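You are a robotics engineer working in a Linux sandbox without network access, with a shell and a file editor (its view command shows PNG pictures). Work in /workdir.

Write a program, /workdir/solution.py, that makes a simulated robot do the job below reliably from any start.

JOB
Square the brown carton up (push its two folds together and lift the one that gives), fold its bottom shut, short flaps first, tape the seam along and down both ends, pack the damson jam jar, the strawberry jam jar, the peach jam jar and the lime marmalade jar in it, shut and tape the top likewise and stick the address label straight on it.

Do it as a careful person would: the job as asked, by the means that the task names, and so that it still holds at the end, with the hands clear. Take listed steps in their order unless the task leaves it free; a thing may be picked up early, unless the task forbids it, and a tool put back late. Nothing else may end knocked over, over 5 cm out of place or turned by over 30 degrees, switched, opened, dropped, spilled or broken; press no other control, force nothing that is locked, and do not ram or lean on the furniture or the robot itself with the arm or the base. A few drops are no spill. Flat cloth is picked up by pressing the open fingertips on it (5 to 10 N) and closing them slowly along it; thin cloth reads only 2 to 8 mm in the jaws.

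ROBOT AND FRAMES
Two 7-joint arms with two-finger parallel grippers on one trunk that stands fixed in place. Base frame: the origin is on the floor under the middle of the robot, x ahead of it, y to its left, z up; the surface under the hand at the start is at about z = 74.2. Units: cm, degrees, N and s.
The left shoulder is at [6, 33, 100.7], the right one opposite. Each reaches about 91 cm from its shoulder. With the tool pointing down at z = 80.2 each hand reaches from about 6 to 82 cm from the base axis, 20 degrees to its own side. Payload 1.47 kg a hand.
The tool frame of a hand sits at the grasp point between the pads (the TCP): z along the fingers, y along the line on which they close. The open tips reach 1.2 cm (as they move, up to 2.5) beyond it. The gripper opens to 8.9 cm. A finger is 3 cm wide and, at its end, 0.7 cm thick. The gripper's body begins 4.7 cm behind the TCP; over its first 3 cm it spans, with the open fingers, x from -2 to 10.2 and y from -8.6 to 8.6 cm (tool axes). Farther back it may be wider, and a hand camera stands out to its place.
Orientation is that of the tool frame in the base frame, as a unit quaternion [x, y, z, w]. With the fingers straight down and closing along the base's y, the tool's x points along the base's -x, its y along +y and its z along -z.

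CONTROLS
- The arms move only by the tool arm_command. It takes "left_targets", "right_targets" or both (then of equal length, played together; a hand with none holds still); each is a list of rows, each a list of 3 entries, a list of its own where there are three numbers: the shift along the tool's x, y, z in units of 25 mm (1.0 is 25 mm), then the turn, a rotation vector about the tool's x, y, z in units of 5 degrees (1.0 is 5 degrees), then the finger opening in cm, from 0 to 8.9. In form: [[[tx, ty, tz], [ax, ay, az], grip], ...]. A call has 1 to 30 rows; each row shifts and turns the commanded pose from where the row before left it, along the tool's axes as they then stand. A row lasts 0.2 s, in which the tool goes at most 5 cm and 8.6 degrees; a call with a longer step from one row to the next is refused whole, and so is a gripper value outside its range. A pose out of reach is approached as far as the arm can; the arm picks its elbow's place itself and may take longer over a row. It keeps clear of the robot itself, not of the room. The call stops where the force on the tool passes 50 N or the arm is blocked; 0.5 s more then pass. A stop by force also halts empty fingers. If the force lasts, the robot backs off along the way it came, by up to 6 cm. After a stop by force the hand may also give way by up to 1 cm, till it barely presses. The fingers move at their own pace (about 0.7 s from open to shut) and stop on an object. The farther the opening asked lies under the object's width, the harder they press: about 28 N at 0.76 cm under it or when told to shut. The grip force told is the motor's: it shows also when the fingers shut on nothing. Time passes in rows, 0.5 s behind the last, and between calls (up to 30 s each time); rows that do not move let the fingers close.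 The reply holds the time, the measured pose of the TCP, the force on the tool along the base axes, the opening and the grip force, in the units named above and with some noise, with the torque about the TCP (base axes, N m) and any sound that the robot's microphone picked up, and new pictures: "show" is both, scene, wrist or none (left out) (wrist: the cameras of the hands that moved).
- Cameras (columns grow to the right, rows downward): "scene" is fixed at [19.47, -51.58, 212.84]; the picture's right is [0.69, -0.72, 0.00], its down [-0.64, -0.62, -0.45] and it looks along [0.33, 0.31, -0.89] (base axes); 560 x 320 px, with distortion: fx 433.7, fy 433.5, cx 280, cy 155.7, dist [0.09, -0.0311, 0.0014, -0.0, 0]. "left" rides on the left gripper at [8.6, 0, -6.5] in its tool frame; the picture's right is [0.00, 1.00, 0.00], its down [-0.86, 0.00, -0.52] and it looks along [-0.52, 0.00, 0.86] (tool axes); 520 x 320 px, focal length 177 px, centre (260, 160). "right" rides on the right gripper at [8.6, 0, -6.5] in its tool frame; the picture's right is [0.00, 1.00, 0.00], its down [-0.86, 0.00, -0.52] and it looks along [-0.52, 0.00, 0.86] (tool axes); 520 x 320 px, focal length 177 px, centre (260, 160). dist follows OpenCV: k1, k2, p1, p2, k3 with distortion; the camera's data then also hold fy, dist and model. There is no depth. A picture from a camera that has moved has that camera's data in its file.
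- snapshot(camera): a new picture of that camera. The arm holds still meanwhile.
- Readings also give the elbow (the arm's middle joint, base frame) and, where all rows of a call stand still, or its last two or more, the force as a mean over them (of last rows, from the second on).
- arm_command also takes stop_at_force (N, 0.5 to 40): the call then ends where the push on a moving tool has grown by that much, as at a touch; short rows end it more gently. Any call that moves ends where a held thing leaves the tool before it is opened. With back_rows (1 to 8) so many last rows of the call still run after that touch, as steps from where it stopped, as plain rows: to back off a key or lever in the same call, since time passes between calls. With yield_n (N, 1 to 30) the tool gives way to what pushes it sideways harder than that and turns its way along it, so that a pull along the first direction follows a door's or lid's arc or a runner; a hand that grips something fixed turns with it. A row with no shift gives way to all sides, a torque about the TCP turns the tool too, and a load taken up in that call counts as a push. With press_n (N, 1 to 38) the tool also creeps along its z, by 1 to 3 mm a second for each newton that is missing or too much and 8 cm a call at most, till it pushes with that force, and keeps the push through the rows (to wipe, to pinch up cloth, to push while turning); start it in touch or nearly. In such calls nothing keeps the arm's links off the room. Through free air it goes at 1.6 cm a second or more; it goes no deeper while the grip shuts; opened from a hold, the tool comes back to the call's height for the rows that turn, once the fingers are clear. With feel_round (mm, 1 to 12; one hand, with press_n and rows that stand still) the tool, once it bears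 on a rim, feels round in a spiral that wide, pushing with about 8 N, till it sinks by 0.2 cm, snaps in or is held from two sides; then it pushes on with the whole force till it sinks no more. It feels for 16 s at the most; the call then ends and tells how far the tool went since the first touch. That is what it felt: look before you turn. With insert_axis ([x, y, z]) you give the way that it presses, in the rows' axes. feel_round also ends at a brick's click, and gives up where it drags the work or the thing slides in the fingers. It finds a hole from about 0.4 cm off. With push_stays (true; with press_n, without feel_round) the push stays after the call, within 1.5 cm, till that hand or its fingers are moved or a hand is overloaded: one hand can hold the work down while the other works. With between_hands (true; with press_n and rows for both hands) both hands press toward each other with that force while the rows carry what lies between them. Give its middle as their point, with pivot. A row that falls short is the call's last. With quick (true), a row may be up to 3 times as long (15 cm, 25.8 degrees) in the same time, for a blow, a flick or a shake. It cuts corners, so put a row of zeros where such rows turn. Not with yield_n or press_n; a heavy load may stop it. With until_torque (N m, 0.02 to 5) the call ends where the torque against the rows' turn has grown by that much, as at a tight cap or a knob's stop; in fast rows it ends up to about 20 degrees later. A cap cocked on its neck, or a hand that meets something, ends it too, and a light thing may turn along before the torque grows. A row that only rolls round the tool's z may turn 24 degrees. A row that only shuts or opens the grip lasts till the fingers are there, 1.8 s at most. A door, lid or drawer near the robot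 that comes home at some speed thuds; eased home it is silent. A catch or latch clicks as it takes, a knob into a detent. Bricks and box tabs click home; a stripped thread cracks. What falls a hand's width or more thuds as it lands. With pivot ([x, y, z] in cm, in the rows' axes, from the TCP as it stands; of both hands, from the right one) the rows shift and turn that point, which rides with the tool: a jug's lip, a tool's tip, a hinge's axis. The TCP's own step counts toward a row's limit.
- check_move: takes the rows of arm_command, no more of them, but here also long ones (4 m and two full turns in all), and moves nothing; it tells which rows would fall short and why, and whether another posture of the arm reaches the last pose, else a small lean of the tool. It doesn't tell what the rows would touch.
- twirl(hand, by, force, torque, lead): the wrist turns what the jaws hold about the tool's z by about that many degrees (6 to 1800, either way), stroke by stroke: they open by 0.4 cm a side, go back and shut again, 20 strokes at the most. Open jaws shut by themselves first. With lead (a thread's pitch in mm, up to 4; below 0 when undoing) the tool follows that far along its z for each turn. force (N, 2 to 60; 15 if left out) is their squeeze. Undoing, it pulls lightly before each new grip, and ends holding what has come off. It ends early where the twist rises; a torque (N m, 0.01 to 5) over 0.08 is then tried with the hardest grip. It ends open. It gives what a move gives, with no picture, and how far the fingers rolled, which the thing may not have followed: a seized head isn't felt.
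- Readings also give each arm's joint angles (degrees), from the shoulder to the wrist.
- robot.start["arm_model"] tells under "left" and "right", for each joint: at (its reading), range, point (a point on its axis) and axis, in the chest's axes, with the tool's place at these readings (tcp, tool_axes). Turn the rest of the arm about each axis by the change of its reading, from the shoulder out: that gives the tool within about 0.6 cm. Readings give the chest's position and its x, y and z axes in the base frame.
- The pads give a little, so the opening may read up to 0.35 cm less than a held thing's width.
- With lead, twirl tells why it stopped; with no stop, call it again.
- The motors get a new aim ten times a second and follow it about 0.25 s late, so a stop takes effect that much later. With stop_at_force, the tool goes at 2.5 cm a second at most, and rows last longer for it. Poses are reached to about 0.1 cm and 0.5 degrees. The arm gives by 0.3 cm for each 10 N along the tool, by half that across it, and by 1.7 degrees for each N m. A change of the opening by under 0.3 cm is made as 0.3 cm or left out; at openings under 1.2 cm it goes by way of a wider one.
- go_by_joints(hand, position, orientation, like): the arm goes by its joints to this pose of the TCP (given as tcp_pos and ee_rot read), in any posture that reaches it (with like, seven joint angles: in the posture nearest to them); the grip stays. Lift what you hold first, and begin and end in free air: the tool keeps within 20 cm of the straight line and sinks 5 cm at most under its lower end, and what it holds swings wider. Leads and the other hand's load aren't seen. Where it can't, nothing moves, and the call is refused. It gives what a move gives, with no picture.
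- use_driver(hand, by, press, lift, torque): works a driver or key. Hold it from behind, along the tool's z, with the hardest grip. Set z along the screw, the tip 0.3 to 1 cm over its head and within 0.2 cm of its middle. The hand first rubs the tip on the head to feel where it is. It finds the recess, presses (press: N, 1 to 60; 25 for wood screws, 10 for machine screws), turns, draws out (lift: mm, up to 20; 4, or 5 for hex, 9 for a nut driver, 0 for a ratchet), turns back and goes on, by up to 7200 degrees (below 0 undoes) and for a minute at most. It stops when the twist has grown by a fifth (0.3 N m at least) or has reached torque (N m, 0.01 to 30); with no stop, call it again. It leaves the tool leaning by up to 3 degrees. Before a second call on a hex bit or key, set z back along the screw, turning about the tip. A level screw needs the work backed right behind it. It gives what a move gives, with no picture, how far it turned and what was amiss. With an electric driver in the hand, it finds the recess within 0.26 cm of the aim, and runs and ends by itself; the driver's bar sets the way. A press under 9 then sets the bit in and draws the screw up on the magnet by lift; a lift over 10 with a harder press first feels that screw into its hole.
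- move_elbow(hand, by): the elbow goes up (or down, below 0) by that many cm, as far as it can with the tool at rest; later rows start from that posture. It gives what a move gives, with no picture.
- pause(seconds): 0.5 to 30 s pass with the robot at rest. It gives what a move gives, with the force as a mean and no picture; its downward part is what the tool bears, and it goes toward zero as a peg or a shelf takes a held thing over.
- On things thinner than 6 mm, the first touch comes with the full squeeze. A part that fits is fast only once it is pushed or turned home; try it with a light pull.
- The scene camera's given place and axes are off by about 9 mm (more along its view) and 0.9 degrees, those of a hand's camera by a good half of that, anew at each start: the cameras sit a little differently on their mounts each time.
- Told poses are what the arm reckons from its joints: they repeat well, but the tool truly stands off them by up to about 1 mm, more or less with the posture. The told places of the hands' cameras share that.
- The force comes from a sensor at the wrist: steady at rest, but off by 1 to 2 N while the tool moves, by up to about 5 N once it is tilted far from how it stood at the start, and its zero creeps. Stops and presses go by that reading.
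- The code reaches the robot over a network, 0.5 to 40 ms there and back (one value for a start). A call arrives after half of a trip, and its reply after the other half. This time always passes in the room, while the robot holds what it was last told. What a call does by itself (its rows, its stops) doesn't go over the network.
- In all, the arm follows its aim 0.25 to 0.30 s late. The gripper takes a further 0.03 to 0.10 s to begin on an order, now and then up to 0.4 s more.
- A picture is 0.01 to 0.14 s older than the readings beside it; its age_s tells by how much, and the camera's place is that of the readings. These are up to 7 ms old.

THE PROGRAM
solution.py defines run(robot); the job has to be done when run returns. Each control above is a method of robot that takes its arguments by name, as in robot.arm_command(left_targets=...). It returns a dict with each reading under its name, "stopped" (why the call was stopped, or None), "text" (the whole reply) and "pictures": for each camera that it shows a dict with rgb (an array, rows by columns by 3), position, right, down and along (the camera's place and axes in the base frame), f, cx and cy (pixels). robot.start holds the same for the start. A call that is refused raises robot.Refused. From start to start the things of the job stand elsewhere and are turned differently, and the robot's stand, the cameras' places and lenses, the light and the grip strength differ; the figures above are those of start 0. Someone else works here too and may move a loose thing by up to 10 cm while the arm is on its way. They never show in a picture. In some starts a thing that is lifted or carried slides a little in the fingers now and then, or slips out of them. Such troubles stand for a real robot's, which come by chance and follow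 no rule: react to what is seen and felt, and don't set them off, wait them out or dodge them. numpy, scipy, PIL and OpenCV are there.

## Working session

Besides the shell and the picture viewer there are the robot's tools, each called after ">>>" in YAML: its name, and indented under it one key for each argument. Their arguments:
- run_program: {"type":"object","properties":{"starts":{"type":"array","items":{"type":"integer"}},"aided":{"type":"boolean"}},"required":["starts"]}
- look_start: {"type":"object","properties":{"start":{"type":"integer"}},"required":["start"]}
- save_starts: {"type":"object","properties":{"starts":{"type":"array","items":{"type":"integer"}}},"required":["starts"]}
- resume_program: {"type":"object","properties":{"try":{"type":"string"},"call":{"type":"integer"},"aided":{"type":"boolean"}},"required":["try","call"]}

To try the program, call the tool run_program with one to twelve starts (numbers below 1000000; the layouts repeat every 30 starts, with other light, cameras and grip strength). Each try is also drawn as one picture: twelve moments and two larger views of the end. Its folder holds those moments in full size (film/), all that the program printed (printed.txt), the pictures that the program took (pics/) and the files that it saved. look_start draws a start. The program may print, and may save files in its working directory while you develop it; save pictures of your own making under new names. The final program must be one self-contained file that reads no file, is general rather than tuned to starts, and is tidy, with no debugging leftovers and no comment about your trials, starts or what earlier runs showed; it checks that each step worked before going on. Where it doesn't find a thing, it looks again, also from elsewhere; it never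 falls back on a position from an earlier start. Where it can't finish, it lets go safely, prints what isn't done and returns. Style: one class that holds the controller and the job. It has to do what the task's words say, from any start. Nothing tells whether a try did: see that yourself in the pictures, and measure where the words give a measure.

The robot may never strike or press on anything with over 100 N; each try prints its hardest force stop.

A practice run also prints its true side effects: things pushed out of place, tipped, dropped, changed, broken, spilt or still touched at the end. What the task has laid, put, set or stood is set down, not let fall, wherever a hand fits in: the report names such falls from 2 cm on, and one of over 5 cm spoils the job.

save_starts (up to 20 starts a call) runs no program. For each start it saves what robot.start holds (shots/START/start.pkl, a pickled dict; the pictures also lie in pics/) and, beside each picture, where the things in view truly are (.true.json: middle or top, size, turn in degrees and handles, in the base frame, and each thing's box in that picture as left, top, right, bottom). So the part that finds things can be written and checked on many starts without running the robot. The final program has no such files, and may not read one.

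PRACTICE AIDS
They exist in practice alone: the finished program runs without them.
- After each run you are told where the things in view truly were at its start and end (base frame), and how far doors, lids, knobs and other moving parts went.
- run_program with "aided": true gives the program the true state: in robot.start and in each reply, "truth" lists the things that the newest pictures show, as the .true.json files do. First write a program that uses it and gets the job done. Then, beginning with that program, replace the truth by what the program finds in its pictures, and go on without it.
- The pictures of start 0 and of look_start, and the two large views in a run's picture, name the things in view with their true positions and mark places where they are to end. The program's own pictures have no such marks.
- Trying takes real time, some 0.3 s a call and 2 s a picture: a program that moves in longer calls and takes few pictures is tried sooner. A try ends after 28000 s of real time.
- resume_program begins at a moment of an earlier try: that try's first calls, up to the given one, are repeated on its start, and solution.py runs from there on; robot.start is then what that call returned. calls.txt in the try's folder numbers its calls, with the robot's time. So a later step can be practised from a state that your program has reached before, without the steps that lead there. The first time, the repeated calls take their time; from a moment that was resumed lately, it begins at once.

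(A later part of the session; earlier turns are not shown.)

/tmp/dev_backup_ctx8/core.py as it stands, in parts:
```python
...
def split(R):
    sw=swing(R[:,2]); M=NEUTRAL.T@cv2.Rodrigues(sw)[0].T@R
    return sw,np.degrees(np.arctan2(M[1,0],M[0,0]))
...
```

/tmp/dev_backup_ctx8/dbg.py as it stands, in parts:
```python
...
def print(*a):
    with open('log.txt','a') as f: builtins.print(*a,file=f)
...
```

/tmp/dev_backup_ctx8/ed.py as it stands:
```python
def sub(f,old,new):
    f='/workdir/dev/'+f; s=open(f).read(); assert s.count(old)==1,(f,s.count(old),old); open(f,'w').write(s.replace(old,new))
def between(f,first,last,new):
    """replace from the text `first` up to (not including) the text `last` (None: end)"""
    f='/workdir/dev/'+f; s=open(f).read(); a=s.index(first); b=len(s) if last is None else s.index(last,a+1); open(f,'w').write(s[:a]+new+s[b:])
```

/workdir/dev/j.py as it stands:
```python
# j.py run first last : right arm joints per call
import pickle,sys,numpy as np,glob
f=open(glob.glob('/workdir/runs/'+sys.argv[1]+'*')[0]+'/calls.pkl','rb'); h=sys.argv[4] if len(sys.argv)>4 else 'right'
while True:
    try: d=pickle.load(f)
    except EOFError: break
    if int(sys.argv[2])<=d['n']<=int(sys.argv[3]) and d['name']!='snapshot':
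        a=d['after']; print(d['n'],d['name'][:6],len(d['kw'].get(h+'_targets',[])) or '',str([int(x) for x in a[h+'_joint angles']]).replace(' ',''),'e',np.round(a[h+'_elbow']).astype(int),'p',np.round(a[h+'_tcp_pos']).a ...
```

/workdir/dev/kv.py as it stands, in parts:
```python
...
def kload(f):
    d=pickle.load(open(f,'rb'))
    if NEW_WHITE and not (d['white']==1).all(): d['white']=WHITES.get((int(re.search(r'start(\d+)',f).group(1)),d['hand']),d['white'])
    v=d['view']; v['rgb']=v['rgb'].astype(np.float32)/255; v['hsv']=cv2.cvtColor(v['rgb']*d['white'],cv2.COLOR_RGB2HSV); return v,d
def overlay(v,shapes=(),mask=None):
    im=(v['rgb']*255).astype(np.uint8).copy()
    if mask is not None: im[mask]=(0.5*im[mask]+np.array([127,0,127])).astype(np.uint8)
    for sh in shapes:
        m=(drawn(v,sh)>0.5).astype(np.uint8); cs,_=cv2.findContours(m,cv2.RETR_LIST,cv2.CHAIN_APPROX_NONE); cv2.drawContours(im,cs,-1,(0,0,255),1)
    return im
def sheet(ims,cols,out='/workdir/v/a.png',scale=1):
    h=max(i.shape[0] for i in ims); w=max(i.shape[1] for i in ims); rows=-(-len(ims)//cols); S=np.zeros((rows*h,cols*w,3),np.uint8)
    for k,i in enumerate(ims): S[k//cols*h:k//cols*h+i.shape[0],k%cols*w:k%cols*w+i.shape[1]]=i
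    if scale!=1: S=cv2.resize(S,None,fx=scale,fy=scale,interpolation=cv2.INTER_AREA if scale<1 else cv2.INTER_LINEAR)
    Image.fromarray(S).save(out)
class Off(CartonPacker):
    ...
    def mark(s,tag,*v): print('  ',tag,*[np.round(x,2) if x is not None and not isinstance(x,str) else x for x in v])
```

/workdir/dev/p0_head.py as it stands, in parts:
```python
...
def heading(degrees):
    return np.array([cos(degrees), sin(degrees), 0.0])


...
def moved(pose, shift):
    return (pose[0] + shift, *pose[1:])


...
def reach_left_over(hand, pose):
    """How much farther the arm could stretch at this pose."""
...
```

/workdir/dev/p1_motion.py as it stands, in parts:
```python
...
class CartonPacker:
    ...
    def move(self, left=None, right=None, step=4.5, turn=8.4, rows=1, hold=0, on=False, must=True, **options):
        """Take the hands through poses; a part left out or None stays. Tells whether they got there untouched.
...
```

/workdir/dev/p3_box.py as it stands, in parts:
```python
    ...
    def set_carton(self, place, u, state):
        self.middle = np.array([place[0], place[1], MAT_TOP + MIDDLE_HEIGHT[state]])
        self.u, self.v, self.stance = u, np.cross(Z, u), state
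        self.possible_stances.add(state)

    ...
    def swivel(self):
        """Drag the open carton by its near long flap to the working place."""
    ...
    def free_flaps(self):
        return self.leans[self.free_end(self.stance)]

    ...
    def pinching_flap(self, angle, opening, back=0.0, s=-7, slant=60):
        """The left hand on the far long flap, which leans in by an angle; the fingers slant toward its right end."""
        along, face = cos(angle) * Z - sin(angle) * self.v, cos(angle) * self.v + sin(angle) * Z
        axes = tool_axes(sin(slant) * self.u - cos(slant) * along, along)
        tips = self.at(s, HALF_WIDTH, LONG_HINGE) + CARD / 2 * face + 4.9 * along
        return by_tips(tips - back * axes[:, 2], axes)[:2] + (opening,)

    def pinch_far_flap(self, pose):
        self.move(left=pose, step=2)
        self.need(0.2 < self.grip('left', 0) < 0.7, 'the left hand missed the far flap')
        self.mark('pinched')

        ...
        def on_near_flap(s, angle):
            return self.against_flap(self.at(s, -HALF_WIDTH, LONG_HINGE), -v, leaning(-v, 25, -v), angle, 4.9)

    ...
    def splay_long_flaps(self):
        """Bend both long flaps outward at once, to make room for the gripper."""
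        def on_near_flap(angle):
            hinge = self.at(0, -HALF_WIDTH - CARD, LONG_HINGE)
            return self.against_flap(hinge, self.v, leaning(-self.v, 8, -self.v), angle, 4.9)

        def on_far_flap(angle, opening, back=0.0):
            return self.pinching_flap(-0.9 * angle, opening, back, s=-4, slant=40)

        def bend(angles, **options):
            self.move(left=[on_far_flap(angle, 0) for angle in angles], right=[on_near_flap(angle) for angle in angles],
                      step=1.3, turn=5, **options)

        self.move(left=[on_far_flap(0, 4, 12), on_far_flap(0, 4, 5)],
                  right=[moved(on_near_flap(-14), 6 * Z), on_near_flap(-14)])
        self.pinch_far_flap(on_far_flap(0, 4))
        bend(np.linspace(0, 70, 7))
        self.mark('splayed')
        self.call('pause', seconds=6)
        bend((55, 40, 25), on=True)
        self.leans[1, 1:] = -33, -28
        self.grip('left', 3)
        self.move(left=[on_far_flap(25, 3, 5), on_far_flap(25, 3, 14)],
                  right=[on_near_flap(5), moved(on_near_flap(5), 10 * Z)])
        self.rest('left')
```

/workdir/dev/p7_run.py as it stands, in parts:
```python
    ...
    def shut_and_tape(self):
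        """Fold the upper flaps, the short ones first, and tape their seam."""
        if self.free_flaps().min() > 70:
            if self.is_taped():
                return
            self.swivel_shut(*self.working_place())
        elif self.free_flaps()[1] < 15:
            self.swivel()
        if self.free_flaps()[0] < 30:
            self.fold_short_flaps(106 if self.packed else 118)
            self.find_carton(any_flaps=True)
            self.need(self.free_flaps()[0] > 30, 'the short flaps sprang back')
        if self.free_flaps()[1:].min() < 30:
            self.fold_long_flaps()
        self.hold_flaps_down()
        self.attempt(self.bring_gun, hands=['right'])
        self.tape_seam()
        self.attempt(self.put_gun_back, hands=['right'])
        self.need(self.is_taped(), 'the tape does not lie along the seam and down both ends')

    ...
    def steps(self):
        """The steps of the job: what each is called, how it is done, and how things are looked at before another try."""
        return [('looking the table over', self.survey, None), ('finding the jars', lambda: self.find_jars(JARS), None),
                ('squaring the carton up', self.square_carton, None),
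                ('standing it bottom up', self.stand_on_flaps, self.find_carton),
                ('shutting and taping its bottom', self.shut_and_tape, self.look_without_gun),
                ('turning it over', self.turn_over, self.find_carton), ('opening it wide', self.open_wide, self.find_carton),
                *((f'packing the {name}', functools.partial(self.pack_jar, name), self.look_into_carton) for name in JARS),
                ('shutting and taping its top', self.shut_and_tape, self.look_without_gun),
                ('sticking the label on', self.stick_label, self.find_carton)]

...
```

```bash
cd /workdir; sed -n '/DONE shutting and taping its bottom/,/TROUBLE/p' runs/075_start178/log.txt | cut -c1-250; grep -E "^2[0-9] (mat|fit|gun fit|label fit)" runs/075_start178/log.txt | tail -7;  sed -n '/DONE standing/,/short ready/p' runs/075_start178/log.txt | cut -c1-200
```

```text
232 DONE shutting and taping its bottom L[-65.5,25.8,25.0] F[-0.1,0.4,-0.4] w8.9 [-7,-29,1,119,0,90,-6] R[-7.6,-17.9,27.0] F[-0.0,-0.8,-0.6] w8.9 [-3,-13,0,102,0,90,-4]
234 carton fit on flaps [ 64.22 -29.22 -46.49  -0.28  90.    90.    90.  ] 0.97
      true [64.3,-29.1,85.8] -46.4 wall 89.6
254 on lid L[-7.0,-0.2,5.1] F[0.6,0.1,4.6] w0.0 [30,41,19,85,-32,17,112] R[7.0,-0.2,5.3] F[0.0,-0.7,4.0] w0.0 [-7,20,0,102,27,44,-68]
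255 swivelled L[-5.3,3.0,5.1] F[-3.6,-1.5,6.1] w0.0 [11,66,56,54,-21,49,41] R[5.1,-6.2,5.4] F[1.8,1.2,4.0] w0.0 [5,5,-10,126,6,22,-9]
      lbo=89.9 rbo=89.9 fbo=90.2 lw=89.6 babo=90.2 rw=89.6 baw=90.4 lt=0.0 ft=-0.5 | bc[-3.2,-7.2,0.0] lw[-8.6,4.0,0.0] rw[9.2,-5.8,0.0] baw[3.8,5.3,0.0] -75.0
261 carton fit on flaps [ 63.69 -30.04 -75.94  -0.04  90.    90.    90.  ] 0.97
      true [63.8,-29.9,85.8] -75.8 wall 89.6
267 clamped L[-10.3,0.9,-0.2] F[-10.5,0.8,0.8] w0.0 [12,76,58,93,9,-59,-45] R[10.8,0.4,-0.2] F[9.2,-0.7,-1.8] w0.0 [-61,53,40,94,51,64,-114]
268 turned L[-10.6,0.1,7.0] F[-11.9,0.2,-0.6] w0.0 [22,63,14,45,42,65,20] R[10.4,-0.3,7.2] F[11.7,-0.8,-0.7] w0.0 [-34,58,19,50,24,105,-10]
270 down L[-10.5,-0.1,-0.4] F[-12.8,-1.1,5.3] w0.0 [22,69,16,48,44,60,14] R[10.5,-0.1,-0.6] F[10.3,-3.0,5.3] w0.0 [-33,64,18,51,24,99,-14]
      rw=89.6 lw=89.6 lbo=89.8 rbo=89.9 rt=-0.0 lt=0.0 fbo=90.2 babo=90.2 baw=90.4 ft=-0.4 | bc[-0.1,0.2,7.1] rw[10.2,0.2,-0.1] lw[-10.2,0.2,-0.1] baw[0.0,0.2,-7.2] None
279 carton fit lying [ 63.07 -30.15 -89.64  -0.08   0.24  -0.     0.  ] 0.97
      true [63.2,-30.1,81.5] -89.4 wall 89.6
279 carton fit on flaps [ 59.02 -30.21 -89.35  -0.03  90.    90.    90.  ] 0.89
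      true [63.2,-30.1,81.5] -89.4 wall 89.6
286 clamped L[-10.4,-1.6,1.4] F[-10.0,0.7,0.3] w0.0 [-1,87,66,99,-6,-46,-53] R[10.7,-1.9,1.3] F[9.7,-1.2,-1.2] w0.0 [-99,87,72,123,-5,26,-83]
287 turned L[-10.6,1.4,8.4] F[-12.6,0.8,-0.9] w0.0 [22,72,20,32,34,68,25] R[10.4,1.2,8.4] F[12.0,-1.3,-0.7] w0.0 [-41,70,48,41,1,105,0]
289 down L[-10.5,1.3,2.0] F[-13.2,-0.8,3.1] w0.0 [21,76,21,35,35,63,19] R[10.5,1.3,1.9] F[10.6,-2.0,5.7] w0.0 [-41,75,46,42,0,100,-3]
      lw=89.6 rw=89.6 rt=-0.0 lt=0.0 lbo=89.8 rbo=89.8 ft=-0.4 fbo=90.1 baw=90.4 | bc[-0.1,7.2,-0.3] lw[-10.2,-0.0,-0.3] rw[10.2,-0.0,-0.3] baw[0.0,-7.2,-0.3] -90.0
298 carton fit upright [ 62.96 -30.13 -89.98  -0.32   0.12   0.06   0.07] 0.97
      true [63.0,-30.1,78.9] -89.7 wall 89.6
298 carton fit lying [ 66.27 -30.12 -89.99  -0.05  -0.05   0.     0.04] 0.91
      true [63.0,-30.1,78.9] -89.7 wall 89.6
298 DONE turning it over L[-66.2,-25.0,30.3] F[-0.2,0.4,-0.6] w0.0 [-8,-29,2,119,1,90,-6] R[-0.1,-6.8,31.1] F[0.5,-1.0,-1.4] w8.9 [-2,-9,5,108,0,63,3]
300 pinched L[-66.2,-25.0,30.3] F[-0.5,0.5,-0.6] w0.0 [-8,-29,2,119,1,90,-6] R[-0.0,-7.1,7.6] F[1.3,-1.5,1.4] w0.4 [-3,10,7,117,-1,52,94]
305 carton fit upright [ 64.03 -30.14 -52.06  -0.43   0.12   0.04   0.02] 0.98
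      true [64.1,-30.1,78.9] -51.8 wall 89.6
308 pinched L[-4.0,7.2,9.5] F[-0.0,0.8,0.4] w0.4 [30,52,16,68,-5,21,-11] R[0.0,-4.1,9.6] F[-0.3,-0.9,-0.8] w0.0 [-8,13,6,111,5,48,137]
  !! 309  ['left hand out of reach, approached as far as the arm can: row 17 (row 17: the arm is stretched; short by 0.5 cm and 4.0 degrees)'] [[18, 82, 45, 26, 14, 56, -22], [-11, 4, 4, 124, 7, 45, 130]]
309 TROUBLE a hand could not reach its place L[-4.1,10.2,7.8] F[0.9,-4.1,4.5] w0.4 [18,82,45,26,14,56,-22] R[-0.1,-11.0,8.8] F[-1.9,3.0,2.3] w0.0 [-11,4,4,124,7,45,130]
22 fit peach jam jar [69.   10.25] 0.91
22 fit lime marmalade jar [67.45 -8.92] 0.91
22 label fit [79.61 -0.92  3.97] 0.96
22 fit damson jam jar [59.39 -5.98] 0.95
22 fit strawberry jam jar [58.28 11.45] 0.88
22 fit peach jam jar [68.88 10.34] 0.88
22 fit lime marmalade jar [67.74 -8.92] 0.94
92 DONE standing it bottom up L[-66.0,-24.6,23.7] F[0.0,0.0,-0.4] w0.0 [-8,-29,2,119,1,90,-6] R[0.0,-8.1,24.7] F[0.4,-0.2,-1.3] w8.9 [-2,-14,5,114,0,59,3]
94 pinched L[-66.0,-24.6,23.7] F[0.1,-0.0,-0.2] w0.0 [-8,-29,2,119,1,90,-6] R[0.0,-7.1,7.5] F[0.2,-0.1,-0.3] w0.4 [-6,5,9,111,-1,62,94]
99 carton fit on flaps [ 64.57 -30.66 -51.5   -6.31  -0.12  -0.07  -0.05] 0.98
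      true [64.6,-30.6,85.8] -51.6 wall 84.3
100 short ready L[-13.6,-0.0,8.9] F[0.1,-0.1,-0.2] w0.0 [26,27,21,99,-14,14,3] R[13.5,1.1,8.9] F[0.4,-0.7,-0.6] w0.0 [-11,36,2,67,7,68,39]
```

View /workdir/runs/075_start178/film.png

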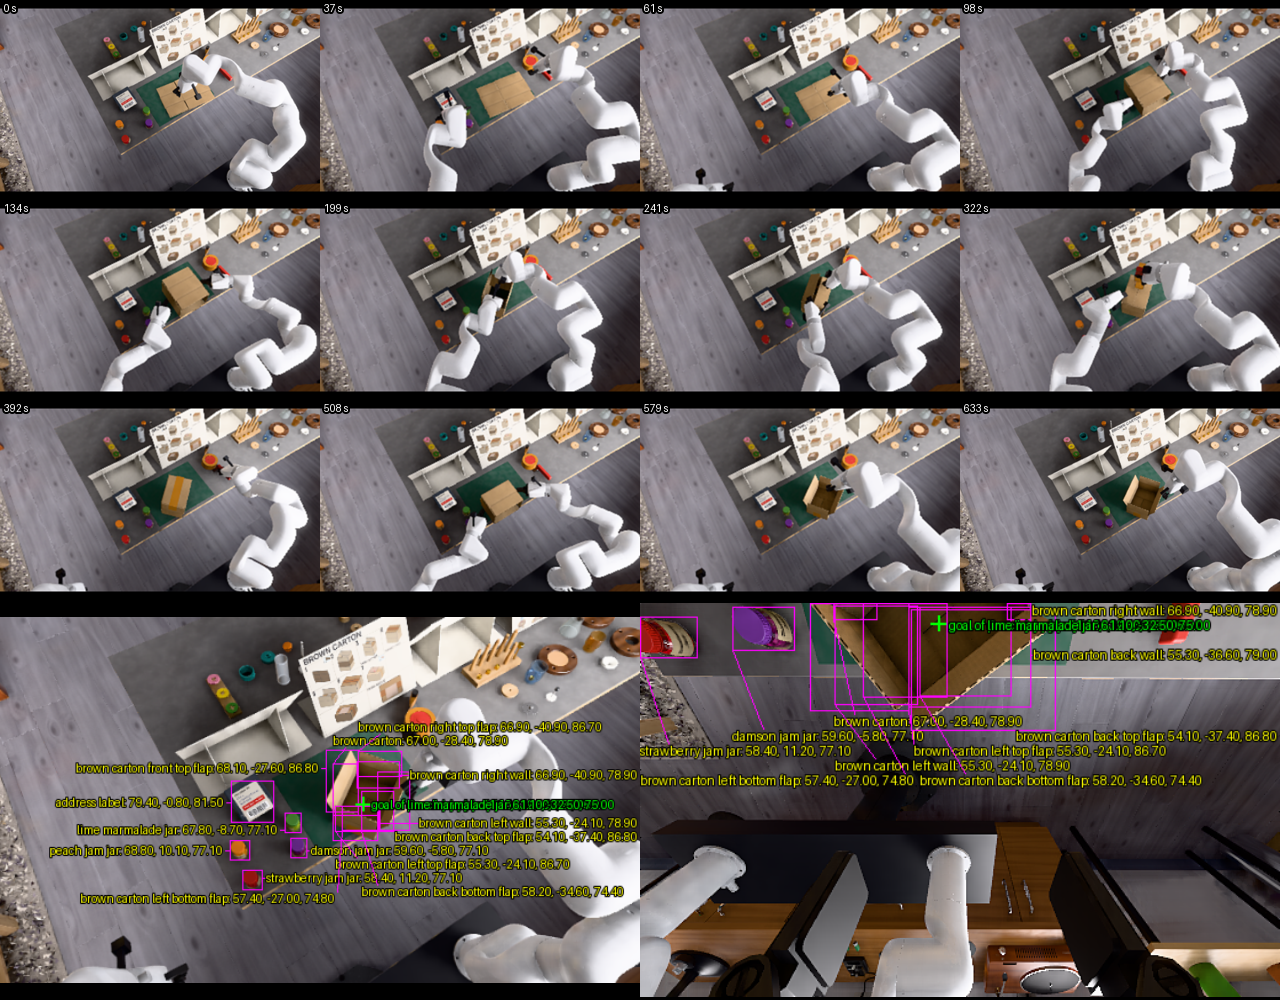

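```bash
cd /workdir; cat > /tmp/a.py <<'E'
exec(open('dev/kv.py').read())
o=Off(); o.possible_stances=set()
for m,yaw in (([64.03,-30.14],-52),([66,-31],-52),([60,-20],-42)):
    o.set_carton(m,heading(yaw),'upright')
    for s,sl in ((-4,40),(-5.5,40),(-4,48)):
        print(m,s,sl,[round(reach_left_over('left',o.pinching_flap(-a,0,0,s=s,slant=sl)),1) for a in (0,30,40,50,55,60,63)])
E
python3 /tmp/a.py; grep -hE "splayed" -A1 runs/07[45]*/log.txt | grep -vE "^--" | cut -c1-130 | head -8; grep -h "      flaps" runs/075*/log.txt | grep -E "top flap=-[1-9]" | cut -c1-200 | head
```

```text
[64.03, -30.14] -4 40 [np.float64(5.2), np.float64(2.2), np.float64(1.0), np.float64(-0.2), np.float64(-0.8), np.float64(-1.4), np.float64(-1.8)]
[64.03, -30.14] -5.5 40 [np.float64(6.6), np.float64(3.6), np.float64(2.4), np.float64(1.1), np.float64(0.5), np.float64(-0.1), np.float64(-0.5)]
[64.03, -30.14] -4 48 [np.float64(7.3), np.float64(4.8), np.float64(3.7), np.float64(2.6), np.float64(2.1), np.float64(1.5), np.float64(1.2)]
[66, -31] -4 40 [np.float64(3.1), np.float64(0.1), np.float64(-1.1), np.float64(-2.4), np.float64(-3.0), np.float64(-3.6), np.float64(-4.0)]
[66, -31] -5.5 40 [np.float64(4.6), np.float64(1.5), np.float64(0.2), np.float64(-1.0), np.float64(-1.7), np.float64(-2.3), np.float64(-2.6)]
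[66, -31] -4 48 [np.float64(5.2), np.float64(2.6), np.float64(1.6), np.float64(0.5), np.float64(-0.1), np.float64(-0.6), np.float64(-0.9)]
[60, -20] -4 40 [np.float64(16.4), np.float64(14.8), np.float64(13.9), np.float64(12.9), np.float64(12.4), np.float64(11.8), np.float64(11.5)]
[60, -20] -5.5 40 [np.float64(17.9), np.float64(16.2), np.float64(15.3), np.float64(14.3), np.float64(13.8), np.float64(13.2), np.float64(12.8)]
[60, -20] -4 48 [np.float64(18.5), np.float64(17.2), np.float64(16.4), np.float64(15.6), np.float64(15.1), np.float64(14.6), np.float64(14.3)]
283 splayed L[-4.0,11.2,6.8] F[-0.5,-3.6,-3.7] w0.3 [-26,76,70,93,5,23,-20] R[0.1,-11.6,7.6] F[-1.4,3.4,4.2] w0.0 [-15,0,18,131,7,
      bat=-60.8 ft=-61.8 baw=91.9 lt=-0.0 rt=-0.0 lw=88.1 fbo=90.1 babo=90.0 | bc[-0.2,6.6,-0.3] baw[0.1,-7.8,-0.3] lw[-10.3,-0.6,
287 splayed L[-4.0,10.8,6.7] F[-0.2,-4.7,3.7] w0.4 [-24,76,69,90,11,25,-23] R[0.0,-11.6,7.6] F[-0.8,2.6,4.8] w0.0 [-14,2,17,129,7,
      bat=-59.3 ft=-63.2 baw=90.7 lt=-0.0 rt=-0.0 lw=89.3 babo=90.0 fbo=90.1 | bc[0.0,6.1,-0.3] baw[0.2,-8.2,-0.3] lw[-10.1,-1.0,-
289 splayed L[-4.0,11.1,6.7] F[0.6,-3.8,0.3] w0.3 [-22,75,68,89,12,26,-24] R[0.1,-11.6,7.6] F[-0.6,1.9,4.4] w0.0 [-16,0,17,132,8,4
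      bat=-59.7 ft=-62.5 baw=90.9 lt=0.0 rt=-0.0 lw=89.0 babo=90.0 fbo=90.1 | bc[-0.1,6.5,-0.3] baw[0.1,-7.8,-0.3] lw[-10.1,-0.7,-
290 splayed L[-3.9,11.0,6.7] F[1.1,-3.1,0.5] w0.4 [-4,75,57,64,21,42,-27] R[0.0,-11.6,7.6] F[-1.5,4.1,3.4] w0.0 [-14,2,11,129,7,43
      bat=-61.2 ft=-62.1 baw=90.2 lt=0.0 rt=-0.0 lw=89.8 babo=89.9 fbo=90.0 | bc[0.3,6.5,-0.2] baw[0.2,-7.9,-0.3] lw[-9.9,-0.5,-0.
      flaps left top flap=0.0 back top flap=-34.1 front top flap=-27.2 right top flap=-0.0 left bottom flap=89.7 back bottom flap=90.0
      flaps back top flap=-33.0 left top flap=51.7 front top flap=-27.3 right top flap=53.7 left bottom flap=89.7 back bottom flap=90.0
      flaps left top flap=0.0 back top flap=-34.4 front top flap=-27.3 right top flap=-0.0 left bottom flap=89.7 back bottom flap=90.0
      flaps back top flap=-34.3 left top flap=54.1 front top flap=-27.4 right top flap=54.5 left bottom flap=89.7 back bottom flap=90.0
      flaps left top flap=0.0 back top flap=-34.2 front top flap=-27.1 right top flap=-0.0 left bottom flap=89.7 back bottom flap=90.0
      flaps back top flap=-34.1 left top flap=50.9 front top flap=-27.2 right top flap=54.0 left bottom flap=89.7 back bottom flap=90.0
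      flaps left top flap=0.0 back top flap=-33.1 front top flap=-27.3 right top flap=-0.0 left bottom flap=89.7 back bottom flap=90.0
      flaps back top flap=-33.0 left top flap=51.5 front top flap=-27.4 right top flap=53.1 left bottom flap=89.7 back bottom flap=90.0
      flaps left top flap=-0.0 back top flap=-34.4 front top flap=-27.0 right top flap=-0.0 left bottom flap=89.7 back bottom flap=90.0
      flaps back top flap=-34.3 left top flap=52.5 front top flap=-27.1 right top flap=54.1 left bottom flap=89.7 back bottom flap=90.0
```

```bash
cd /workdir; cat > /tmp/e.py <<'E'
exec(open('dev/ed.py').read())
sub('p3_box.py',"s=-4, slant=40)","s=-4, slant=50)")
between('p3_box.py',"        self.move(left=[on_far_flap(0, 4, 12)","        self.mark('splayed')","""        first = -self.free_flaps()[2]
        self.move(left=[on_far_flap(first, 4, 12), on_far_flap(first, 4, 5)],
                  right=[moved(on_near_flap(-14), 6 * Z), on_near_flap(-14)])
        self.pinch_far_flap(on_far_flap(first, 4))
        bend(np.linspace(first, 70, 7), must=False)
""")
sub('p7_run.py',"""        self.swivel()
        self.splay_long_flaps()
        self.look_into""","""        if self.free_flaps()[1:].max() > -18:
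            self.swivel()
            self.splay_long_flaps()
        self.look_into""")
sub('p7_run.py',"""self.turn_over, self.find_carton), ('opening it wide', self.open_wide, self.find_carton),
""","""self.turn_over, self.find_carton),
                ('opening it wide', self.open_wide, functools.partial(self.find_carton, any_flaps=True)),
""")
E
python3 /tmp/e.py; python3 dev/j.py 075_start160 88 104 left; grep -E "^(9[0-9]|10[0-9]) |!!" runs/075_start160/log.txt | cut -c1-200 | head -20
```

```text
88 arm_co 4 [-9,-8,44,127,21,19,-18] e [  6  29 130] p [ 52   0 105] F [0 0 0] 
90 arm_co  [-9,-8,44,127,20,19,-18] e [  6  29 130] p [ 52   0 105] F [-1  0  0] 
92 arm_co 4 [50,2,2,158,18,-52,-6] e [ 10  28 130] p [42 -2 99] F [0 0 0] 
94 arm_co 2 [49,-13,6,154,30,-34,-18] e [  4  34 130] p [ 42  -2 107] F [-1  0  0] 
95 go_by_  [-7,-29,1,118,0,90,-6] e [ -3  32 129] p [ 38  36 112] F [0 0 0] 
97 go_by_  [25,-9,16,131,33,-2,-30] e [  5  32 130] p [ 53  -2 112] F [-1  0  0] 
98 arm_co 20 [154,-10,-111,140,18,-27,-24] e [ 15  32 129] p [ 53  -2 100] F [-1  0  0] 
99 arm_co  [154,-10,-111,140,18,-27,-24] e [ 15  32 129] p [ 53  -2 100] F [-1  0  0] 
100 arm_co 4 [175,-27,-125,125,36,-31,-48] e [ 23  30 125] p [57 -5 96] F [-1  0  0] 
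101 arm_co 1 [175,-27,-125,125,36,-31,-48] e [ 23  30 125] p [58 -5 96] F [-1  0  0] 
102 arm_co 16 [175,-69,-93,111,44,-75,-111] e [ 34  30 111] p [56 -7 96] F [-1  0  2] 
103 arm_co 1 [175,-68,-94,111,44,-75,-112] e [ 34  30 111] p [56 -7 96] F [-1  1  0] 
104 arm_co 2 [174,-63,-88,107,52,-74,-118] e [ 33  30 114] p [ 56  -7 102] F [-1  0  0] 
95 carton fit on flaps [ 60.25 -16.77 -38.18  -0.65  64.14   0.02   0.56] 0.91
95 carton fit on flaps [ 60.25 -16.77 -38.18  -0.65  64.14   0.02   0.56] 0.91
95 carton fit on flaps [ 61.19 -15.54 -29.77  -8.76  36.01  46.45  55.01] 0.74
99 shorts held L[-13.1,7.2,13.0] F[-0.6,-0.6,0.1] w4.0 [154,-10,-111,140,18,-27,-24] R[0.0,-2.3,4.4] F[0.2,-0.4,3.2] w7.6 [-5,18,23,102,-8,60,149]
101 pinched L[-7.0,7.2,9.4] F[-0.5,-0.8,0.3] w0.4 [175,-27,-125,125,36,-31,-48] R[0.0,-2.3,4.3] F[0.8,0.1,2.7] w7.6 [-5,18,23,103,-8,60,149]
  !! 102  ['left hand out of reach, approached as far as the arm can: row 8 (row 8: joint 1 at its end (1 is at the shoulder); short by 0.4 cm and 3.0 degrees)'] [[175, -69, -93, 111, 44, -75, -111], 
102 TROUBLE a hand could not reach its place L[-7.1,5.2,9.2] F[-0.8,-0.9,1.7] w0.4 [175,-69,-93,111,44,-75,-111] R[-0.0,-2.3,4.3] F[0.4,0.8,2.3] w7.6 [-5,18,23,103,-8,60,148]
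```

```bash
cd /workdir; awk '$1>=420 && $1<=514' runs/075_start162/log.txt | grep -vE "carton fit|gun fit" | cut -c1-150 | tail -62
```

```text
432 at gun L[-4.9,-0.4,5.7] F[2.7,0.8,16.8] w3.6 [24,42,36,106,53,-31,-60] R[24.5,-25.7,-3.8] F[-0.4,0.8,-0.1] w6.5 [-69,53,59,118,58,-20,-103]
434 gun level L[-4.9,-0.4,5.7] F[2.7,0.8,17.2] w3.6 [24,42,36,106,53,-31,-60] R[22.1,-27.5,17.4] F[-0.0,0.4,-5.3] w2.2 [-17,15,-4,96,5,60,-24] roller[
435 gun in hand [48.1   0.09  0.59] 0.97
437 elbow [ -7.9  21.2   2.9  84.2  41.1  53.3 102.3] [24.08 17.06  9.99  2.9  -4.18]
439 gun in hand [47.61  0.15  0.24] 0.98
441 roll 12.8 -6.0 3 0 f=0.3,0.1 at [11.8,-5.9] aim [11.8,-5.9] F[0.0,0.6,-4.2] LF[2.6,0.8,16.9]
442 roll 11.8 -6.0 3 0 f=4.1,-0.5 at [11.6,-5.9] aim [10.8,-5.9] F[3.8,1.1,-4.8] LF[2.1,0.8,17.1] rip
443 roll 11.6 -6.0 3 0 f=4.6,-0.2 at [11.6,-5.8] aim [10.7,-5.9] F[4.3,1.1,-4.5] LF[2.1,0.8,17.1]
444 roll 11.6 -4.5 3 0 f=4.8,-0.7 at [11.5,-4.4] aim [10.6,-4.4] F[4.5,1.0,-5.0] LF[1.9,0.9,17.3] rip, snap, rip
445 roll 11.5 -3.0 3 0 f=5.3,-0.7 at [11.4,-2.9] aim [10.5,-2.9] F[5.0,0.6,-5.0] LF[2.2,0.9,17.2] rip
446 roll 11.4 -1.5 3 0 f=5.2,-0.2 at [11.5,-1.4] aim [10.5,-1.4] F[4.9,0.4,-4.5] LF[1.9,0.8,17.2] rip
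447 roll 11.5 -0.2 3 0 f=2.5,1.1 at [11.4,0.0] aim [11.0,-0.1] F[2.2,0.7,-3.2] LF[2.2,0.9,17.1]
448 roll 11.4 0.3 6 18 f=2.4,1.8 at [11.1,0.4] aim [10.9,0.3] F[2.1,0.9,-2.5] LF[2.2,0.8,17.1] rip
449 roll 11.2 0.8 9 36 f=1.6,0.3 at [10.8,0.6] aim [10.8,0.7] F[1.3,0.6,-4.0] LF[2.1,0.9,17.2]
450 roll 10.8 1.1 12 54 f=0.9,0.8 at [10.4,1.0] aim [10.5,1.0] F[0.6,0.6,-3.5] LF[2.2,0.9,17.0]
451 roll 10.4 1.3 15 72 f=0.2,1.7 at [10.0,1.2] aim [10.2,1.2] F[-0.1,0.8,-2.6] LF[2.2,0.9,16.8]
452 roll 9.9 1.4 18 90 f=0.3,2.1 at [9.7,1.3] aim [9.9,1.2] F[0.0,0.8,-2.2] LF[2.5,0.9,17.0]
453 roll 9.3 1.3 18 90 f=1.0,7.2 at [9.3,1.3] aim [9.2,0.8] F[0.7,0.6,2.9] LF[2.6,0.9,16.8]
454 roll 8.0 1.3 18 90 f=0.9,7.0 at [8.0,1.3] aim [7.9,0.8] F[0.5,0.4,2.7] LF[2.5,1.0,17.0] rip
455 roll 6.3 1.3 18 90 f=1.0,7.5 at [6.3,1.3] aim [6.2,0.8] F[0.6,0.6,3.2] LF[2.5,0.9,17.0]
456 roll 4.4 1.3 18 90 f=1.0,6.7 at [4.3,1.3] aim [4.3,0.8] F[0.6,0.6,2.4] LF[2.5,0.9,16.9] rip
457 roll 2.5 1.3 18 90 f=1.0,6.8 at [2.4,1.2] aim [2.4,0.8] F[0.7,0.6,2.5] LF[2.5,0.9,17.0] rip
457 half way L[-4.9,-0.4,5.7] F[2.5,0.9,17.0] w3.6 [24,42,36,106,53,-31,-60] R[0.0,1.6,24.0] F[0.7,0.6,2.5] w2.2 [-2,-7,16,128,47,20,96] roller[2.4,0.
466 anchored L[-0.1,5.8,5.3] F[2.0,-1.4,18.7] w0.0 [-9,61,60,95,47,0,-32] R[-0.0,1.7,24.0] F[-0.0,1.0,2.7] w2.2 [-2,-7,16,128,47,20,96] roller[2.4,0.1
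467 roll -0.1 1.3 24 90 f=0.1,7.2 at [-0.3,1.2] aim [-0.3,0.8] F[-0.2,0.5,2.9] LF[2.2,-1.5,18.6] rip
468 roll -2.1 1.2 29 90 f=0.5,7.3 at [-2.3,1.2] aim [-2.4,0.7] F[0.1,0.6,3.0] LF[2.1,-1.5,18.7] rip, rip
469 roll -4.1 1.2 35 90 f=0.6,7.1 at [-4.3,1.2] aim [-4.5,0.6] F[0.2,0.2,2.8] LF[1.8,-1.5,18.7] rip
470 roll -6.1 1.2 40 90 f=0.4,7.4 at [-6.3,1.1] aim [-6.5,0.5] F[0.0,1.1,3.1] LF[2.0,-1.5,18.7] rip
471 roll -7.6 1.1 45 90 f=0.0,8.6 at [-7.8,1.0] aim [-8.0,0.4] F[-0.3,1.2,4.3] LF[1.8,-1.6,18.8] rip
472 roll -8.9 1.0 48 90 f=0.8,8.3 at [-9.0,1.0] aim [-9.3,0.3] F[0.5,0.9,4.0] LF[2.0,-1.6,18.8]
473 roll -10.2 1.0 48 90 f=0.0,4.3 at [-10.4,1.0] aim [-10.3,0.7] F[-0.3,0.5,0.0] LF[1.4,-1.4,19.0] rip
474 roll -10.6 0.9 49 108 f=-1.9,3.9 at [-11.0,0.8] aim [-10.7,0.7] F[-2.2,0.9,-0.4] LF[2.0,-1.6,18.7]
475 roll -11.1 0.7 50 126 f=-0.6,0.1 at [-11.3,0.5] aim [-11.0,0.6] F[-0.9,0.8,-4.2] LF[1.7,-1.5,18.9]
476 roll -11.4 0.4 51 144 f=-0.9,0.9 at [-11.5,0.3] aim [-11.2,0.3] F[-1.3,0.8,-3.4] LF[1.7,-1.5,18.9]
477 roll -11.6 -0.1 52 162 f=-2.4,1.3 at [-11.8,-0.1] aim [-11.4,-0.0] F[-2.7,0.9,-3.0] LF[1.7,-1.5,18.9]
478 roll -11.7 -0.5 54 180 f=-2.0,-0.3 at [-11.9,-0.6] aim [-11.4,-0.4] F[-2.3,0.8,-4.6] LF[1.8,-1.4,18.9]
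479 roll -11.9 -0.9 54 180 f=-2.8,0.2 at [-11.8,-0.7] aim [-11.2,-0.6] F[-3.2,0.9,-4.1] LF[2.0,-1.5,18.9]
480 roll -11.8 -2.4 54 180 f=-2.9,0.2 at [-11.8,-2.2] aim [-11.2,-2.1] F[-3.2,1.0,-4.1] LF[1.8,-1.5,18.9]
481 roll -11.8 -3.9 54 180 f=-2.9,-0.2 at [-11.8,-3.7] aim [-11.2,-3.6] F[-3.2,0.6,-4.5] LF[2.0,-1.5,18.8]
482 roll -11.8 -5.4 54 180 f=-3.5,0.3 at [-11.9,-5.3] aim [-11.2,-5.1] F[-3.9,1.0,-4.0] LF[1.9,-1.4,18.9]
482 down near wall L[-0.1,5.8,5.3] F[1.9,-1.4,18.9] w0.0 [-9,61,60,95,47,0,-32] R[-23.8,1.8,13.1] F[-3.9,1.0,-4.0] w2.2 [-34,-39,101,157,51,-23,133] r
483 roll -11.9 -6.8 54 180 f=-1.4,-0.2 at [-11.9,-6.7] aim [-11.3,-6.5] F[-1.7,0.9,-4.5] LF[1.9,-1.6,19.0]
484 roll -11.9 -6.8 48 180 f=-1.9,0.0 at [-11.8,-6.7] aim [-11.3,-6.5] F[-2.2,0.9,-4.3] LF[2.2,-1.7,18.8]
485 roll -11.8 -6.8 44 180 f=-3.5,0.8 at [-11.7,-6.6] aim [-11.2,-6.5] F[-3.9,1.1,-3.5] LF[3.2,-1.6,18.5] snap
485 tilted L[-0.1,5.8,5.3] F[3.2,-1.6,18.5] w0.0 [-9,61,60,95,47,0,-32] R[-21.3,1.8,13.5] F[-3.9,1.1,-3.5] w2.2 [-32,-24,90,158,44,-25,129] roller[-11
486 off wall L[-0.1,5.8,5.3] F[1.9,-1.4,18.8] w0.0 [-9,61,60,95,47,0,-32] R[-24.2,1.7,13.7] F[-0.6,0.7,-4.5] w2.2 [-26,-30,89,157,51,-19,130] roller[-
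487 cut L[-0.1,5.8,5.3] F[1.6,-1.3,19.1] w0.0 [-9,61,60,95,47,0,-32] R[-21.0,1.7,32.2] F[-0.5,1.0,-4.5] w2.2 [-15,-52,51,143,45,21,120] roller[-11.5,0
496 gun down L[-52.1,28.7,30.4] F[1.5,-1.0,-0.4] w0.0 [-8,-29,1,119,1,90,-6] R[24.8,-25.2,-3.6] F[0.6,0.9,-1.6] w2.2 [-70,53,58,120,49,-20,-95]
504 tape [0.48 0.48 0.47 0.47 0.46 0.46 0.49]
508 tape [0.24 0.22 0.23]
512 tape [0.02 0.01 0.  ]
512 TROUBLE the tape does not lie along the seam and down both ends L[-51.8,28.7,31.7] F[1.8,-1.4,-0.5] w8.9 [-7,-29,1,119,0,90,-6] R[-0.9,-22.6,33.6]
```

```bash
cd /workdir; cat > /tmp/a.py <<'E'
exec(open('dev/kv.py').read())
ims=[]
for f in sorted(glob.glob('runs/075_start162/k*.pkl')):
    n=int(f.split('/k')[1][:3])
    if 503<=n<=513 or n in (435,439): print(f); ims.append(overlay(kload(f)[0]))
sheet(ims,2)
E
python3 /tmp/a.py; grep -E "^[0-9]+ tape" runs/075_start162/log.txt; grep -E "snap" runs/07[3-5]*/log.txt | grep -vE "roll -1[12]" | cut -c1-170 | head -20; cat dev/study18.py | head -50
```

```text
runs/075_start162/k435_right.pkl
runs/075_start162/k439_right.pkl
runs/075_start162/k504_right.pkl
runs/075_start162/k506_right.pkl
runs/075_start162/k510_left.pkl
205 tape [0.47 0.48 0.48 0.48 0.48 0.47 0.47]
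209 tape [0.22 0.22 0.25]
213 tape [0.44 0.44 0.44]
504 tape [0.48 0.48 0.47 0.47 0.46 0.46 0.49]
508 tape [0.24 0.22 0.23]
512 tape [0.02 0.01 0.  ]
523 tape [0.47 0.48 0.47]
527 tape [0.47 0.48 0.47 0.47 0.47 0.46 0.48]
531 tape [0.27 0.25 0.23]
535 tape [0.04 0.01 0.01]
641 tape [0.47 0.46 0.47 0.46 0.47 0.46 0.47]
645 tape [0.26 0.23 0.23]
649 tape [0.48 0.46 0.46]
runs/073_start119/log.txt:197 cut L[0.1,6.0,5.5] F[1.9,-0.0,19.7] w0.0 [58,45,-32,83,104,47,-32] R[-20.9,1.5,32.3] F[-0.1,0.3,-4.6] w2.2 [-14,-53,40,138,30,31,127] roller
runs/073_start119/log.txt:452 roll 11.6 -4.5 3 0 f=5.5,-0.6 at [11.5,-4.3] aim [10.6,-4.4] F[5.3,0.6,-4.6] LF[-0.2,-0.3,17.5] rip, snap, rip
runs/073_start119/log.txt:499 cut L[-0.1,5.9,5.3] F[1.1,-0.9,19.8] w0.0 [35,43,-1,88,101,35,-48] R[-20.9,1.6,32.2] F[0.1,0.5,-4.7] w2.2 [-16,-55,51,145,41,24,124] roller[
runs/073_start120/log.txt:181 cut L[-0.1,5.7,5.5] F[1.6,0.0,21.1] w0.0 [-5,68,72,63,143,-27,-134] R[-20.7,1.8,32.0] F[-2.1,1.0,-2.5] w2.2 [-7,-46,38,136,26,27,127] roller
runs/073_start120/log.txt:467 roll 11.3 -4.5 3 0 f=4.5,0.4 at [11.3,-4.4] aim [10.4,-4.4] F[3.5,0.2,-2.3] LF[-0.5,-0.1,15.9] rip, snap, rip
runs/073_start120/log.txt:514 cut L[-0.1,5.8,5.3] F[0.6,-0.3,18.6] w0.0 [-9,61,60,96,42,0,-27] R[-20.7,1.8,32.1] F[-2.0,0.8,-2.3] w2.2 [-13,-47,50,143,35,19,127] roller[-
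runs/073_start121/log.txt:181 cut L[0.1,6.0,5.5] F[3.5,0.6,15.1] w0.0 [2,76,76,46,144,-36,-146] R[-21.0,1.4,32.3] F[-0.2,0.1,-4.7] w2.2 [-12,-52,42,139,43,26,116] roller[
runs/073_start121/log.txt:414 roll 11.4 -4.5 3 0 f=5.3,-1.0 at [11.4,-4.4] aim [10.4,-4.4] F[4.2,0.9,-4.9] LF[-0.2,1.1,15.2] rip, snap, rip
runs/073_start121/log.txt:456 cut L[-0.0,5.8,5.3] F[-1.3,0.7,16.5] w0.0 [-15,62,65,101,48,-3,-35] R[-21.1,1.3,32.4] F[-0.8,1.2,-4.2] w2.2 [9,-21,42,120,141,-28,12] roller
runs/073_start123/log.txt:191 cut L[0.1,5.9,5.6] F[4.2,-0.1,19.9] w0.0 [0,75,78,51,141,-34,-142] R[-21.0,1.4,32.3] F[-0.5,-0.2,-5.0] w2.2 [-11,-51,42,139,41,25,117] rolle
runs/073_start123/log.txt:432 roll 11.6 -4.5 3 0 f=5.1,0.1 at [11.6,-4.3] aim [10.7,-4.4] F[4.8,0.3,-4.3] LF[0.0,0.4,17.8] rip, snap, rip
runs/073_start125/log.txt:188 cut L[-0.1,5.9,5.5] F[3.1,0.4,19.2] w0.0 [9,93,122,43,90,-53,-133] R[-20.9,1.3,32.3] F[-1.2,0.6,-3.7] w2.2 [-14,-53,41,139,39,29,120] roller
runs/073_start125/log.txt:419 roll 11.4 -4.5 3 0 f=6.0,-0.8 at [11.3,-4.3] aim [10.4,-4.4] F[5.3,0.3,-4.1] LF[0.4,0.2,16.0] rip, snap, rip
runs/073_start125/log.txt:464 cut L[0.1,6.0,5.2] F[0.3,-0.9,18.7] w0.0 [32,45,3,85,97,32,-47] R[-20.9,1.1,32.2] F[-1.0,0.6,-3.5] w2.2 [11,-22,36,122,144,-31,8] roller[-11
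runs/073_start135/log.txt:193 cut L[0.0,6.1,5.5] F[4.4,0.5,19.1] w0.0 [39,46,-6,75,87,40,-30] R[-21.0,1.0,32.4] F[-0.3,-0.2,-3.9] w2.2 [-17,-53,42,140,42,25,118] roller[-
runs/073_start135/log.txt:423 roll 11.6 -4.5 3 0 f=4.8,-0.4 at [11.5,-4.4] aim [10.7,-4.4] F[4.7,0.2,-4.5] LF[-1.0,1.4,18.7] rip, snap, rip
runs/074_start121/log.txt:183 cut L[0.0,5.9,5.5] F[2.4,0.3,15.3] w0.0 [0,74,76,52,143,-34,-142] R[-20.9,1.8,32.2] F[0.4,0.0,-4.4] w2.2 [-12,-52,42,139,40,26,119] roller[-
runs/074_start121/log.txt:420 roll 11.6 -4.5 3 0 f=4.9,-0.1 at [11.5,-4.5] aim [10.7,-4.4] F[3.9,1.3,-4.7] LF[-1.2,1.4,13.5] rip, snap, rip
runs/074_start121/log.txt:467 cut L[-0.1,5.8,5.2] F[-0.7,0.9,16.5] w0.0 [-14,62,64,101,44,-3,-31] R[-21.0,1.6,32.3] F[-1.0,0.9,-4.3] w2.2 [26,-15,31,120,127,-35,24] rolle
runs/074_start123/log.txt:186 cut L[0.1,6.0,5.6] F[3.9,-0.1,20.8] w0.0 [2,75,76,48,143,-34,-143] R[-21.2,1.3,32.5] F[-0.8,-0.3,-5.0] w2.2 [-9,-50,39,139,36,25,120] roller
exec(open('/workdir/dev/study17.py').read().split("if __name__=='__main__':\n  for R")[0])
for R in sorted(glob.glob('/workdir/runs/07[13]*'))[::2]:
    run=R.split('/')[-1]; C={c['n']:c for c in calls(run) if c['name']!='snapshot'}; S=states(run); L=open(R+'/log.txt').read().split('\n')
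    for i,l in enumerate(L):
        if 'down near wall' in l:
            n0=int([k for k in L[:i] if 'gun in hand' in k][-1].split()[0]); b.__dict__.update(S[n0+1]); b.reading=dict(st,**C[n0-1]['after']); b.aim['right']=(*b.pose('right'),0)
            way=b.path({'right':[b.holding_gun(*p) for p in GUN_WAY]},3,6,1,False)['right']; now=np.array(b.reading['right_joint angles']); out=[]
            for k in range(-16,65,8):
                q=b.angles_after('right',now+[k,0,-k,0,k,0,0],way[:1]*3); e=b.angles_after('right',q,way); out.append('%d:%d/%d/%d'%(q[2],e[3],e[4],e[6]))
            print(run[9:],b.stance[:2],' '.join(out))
```

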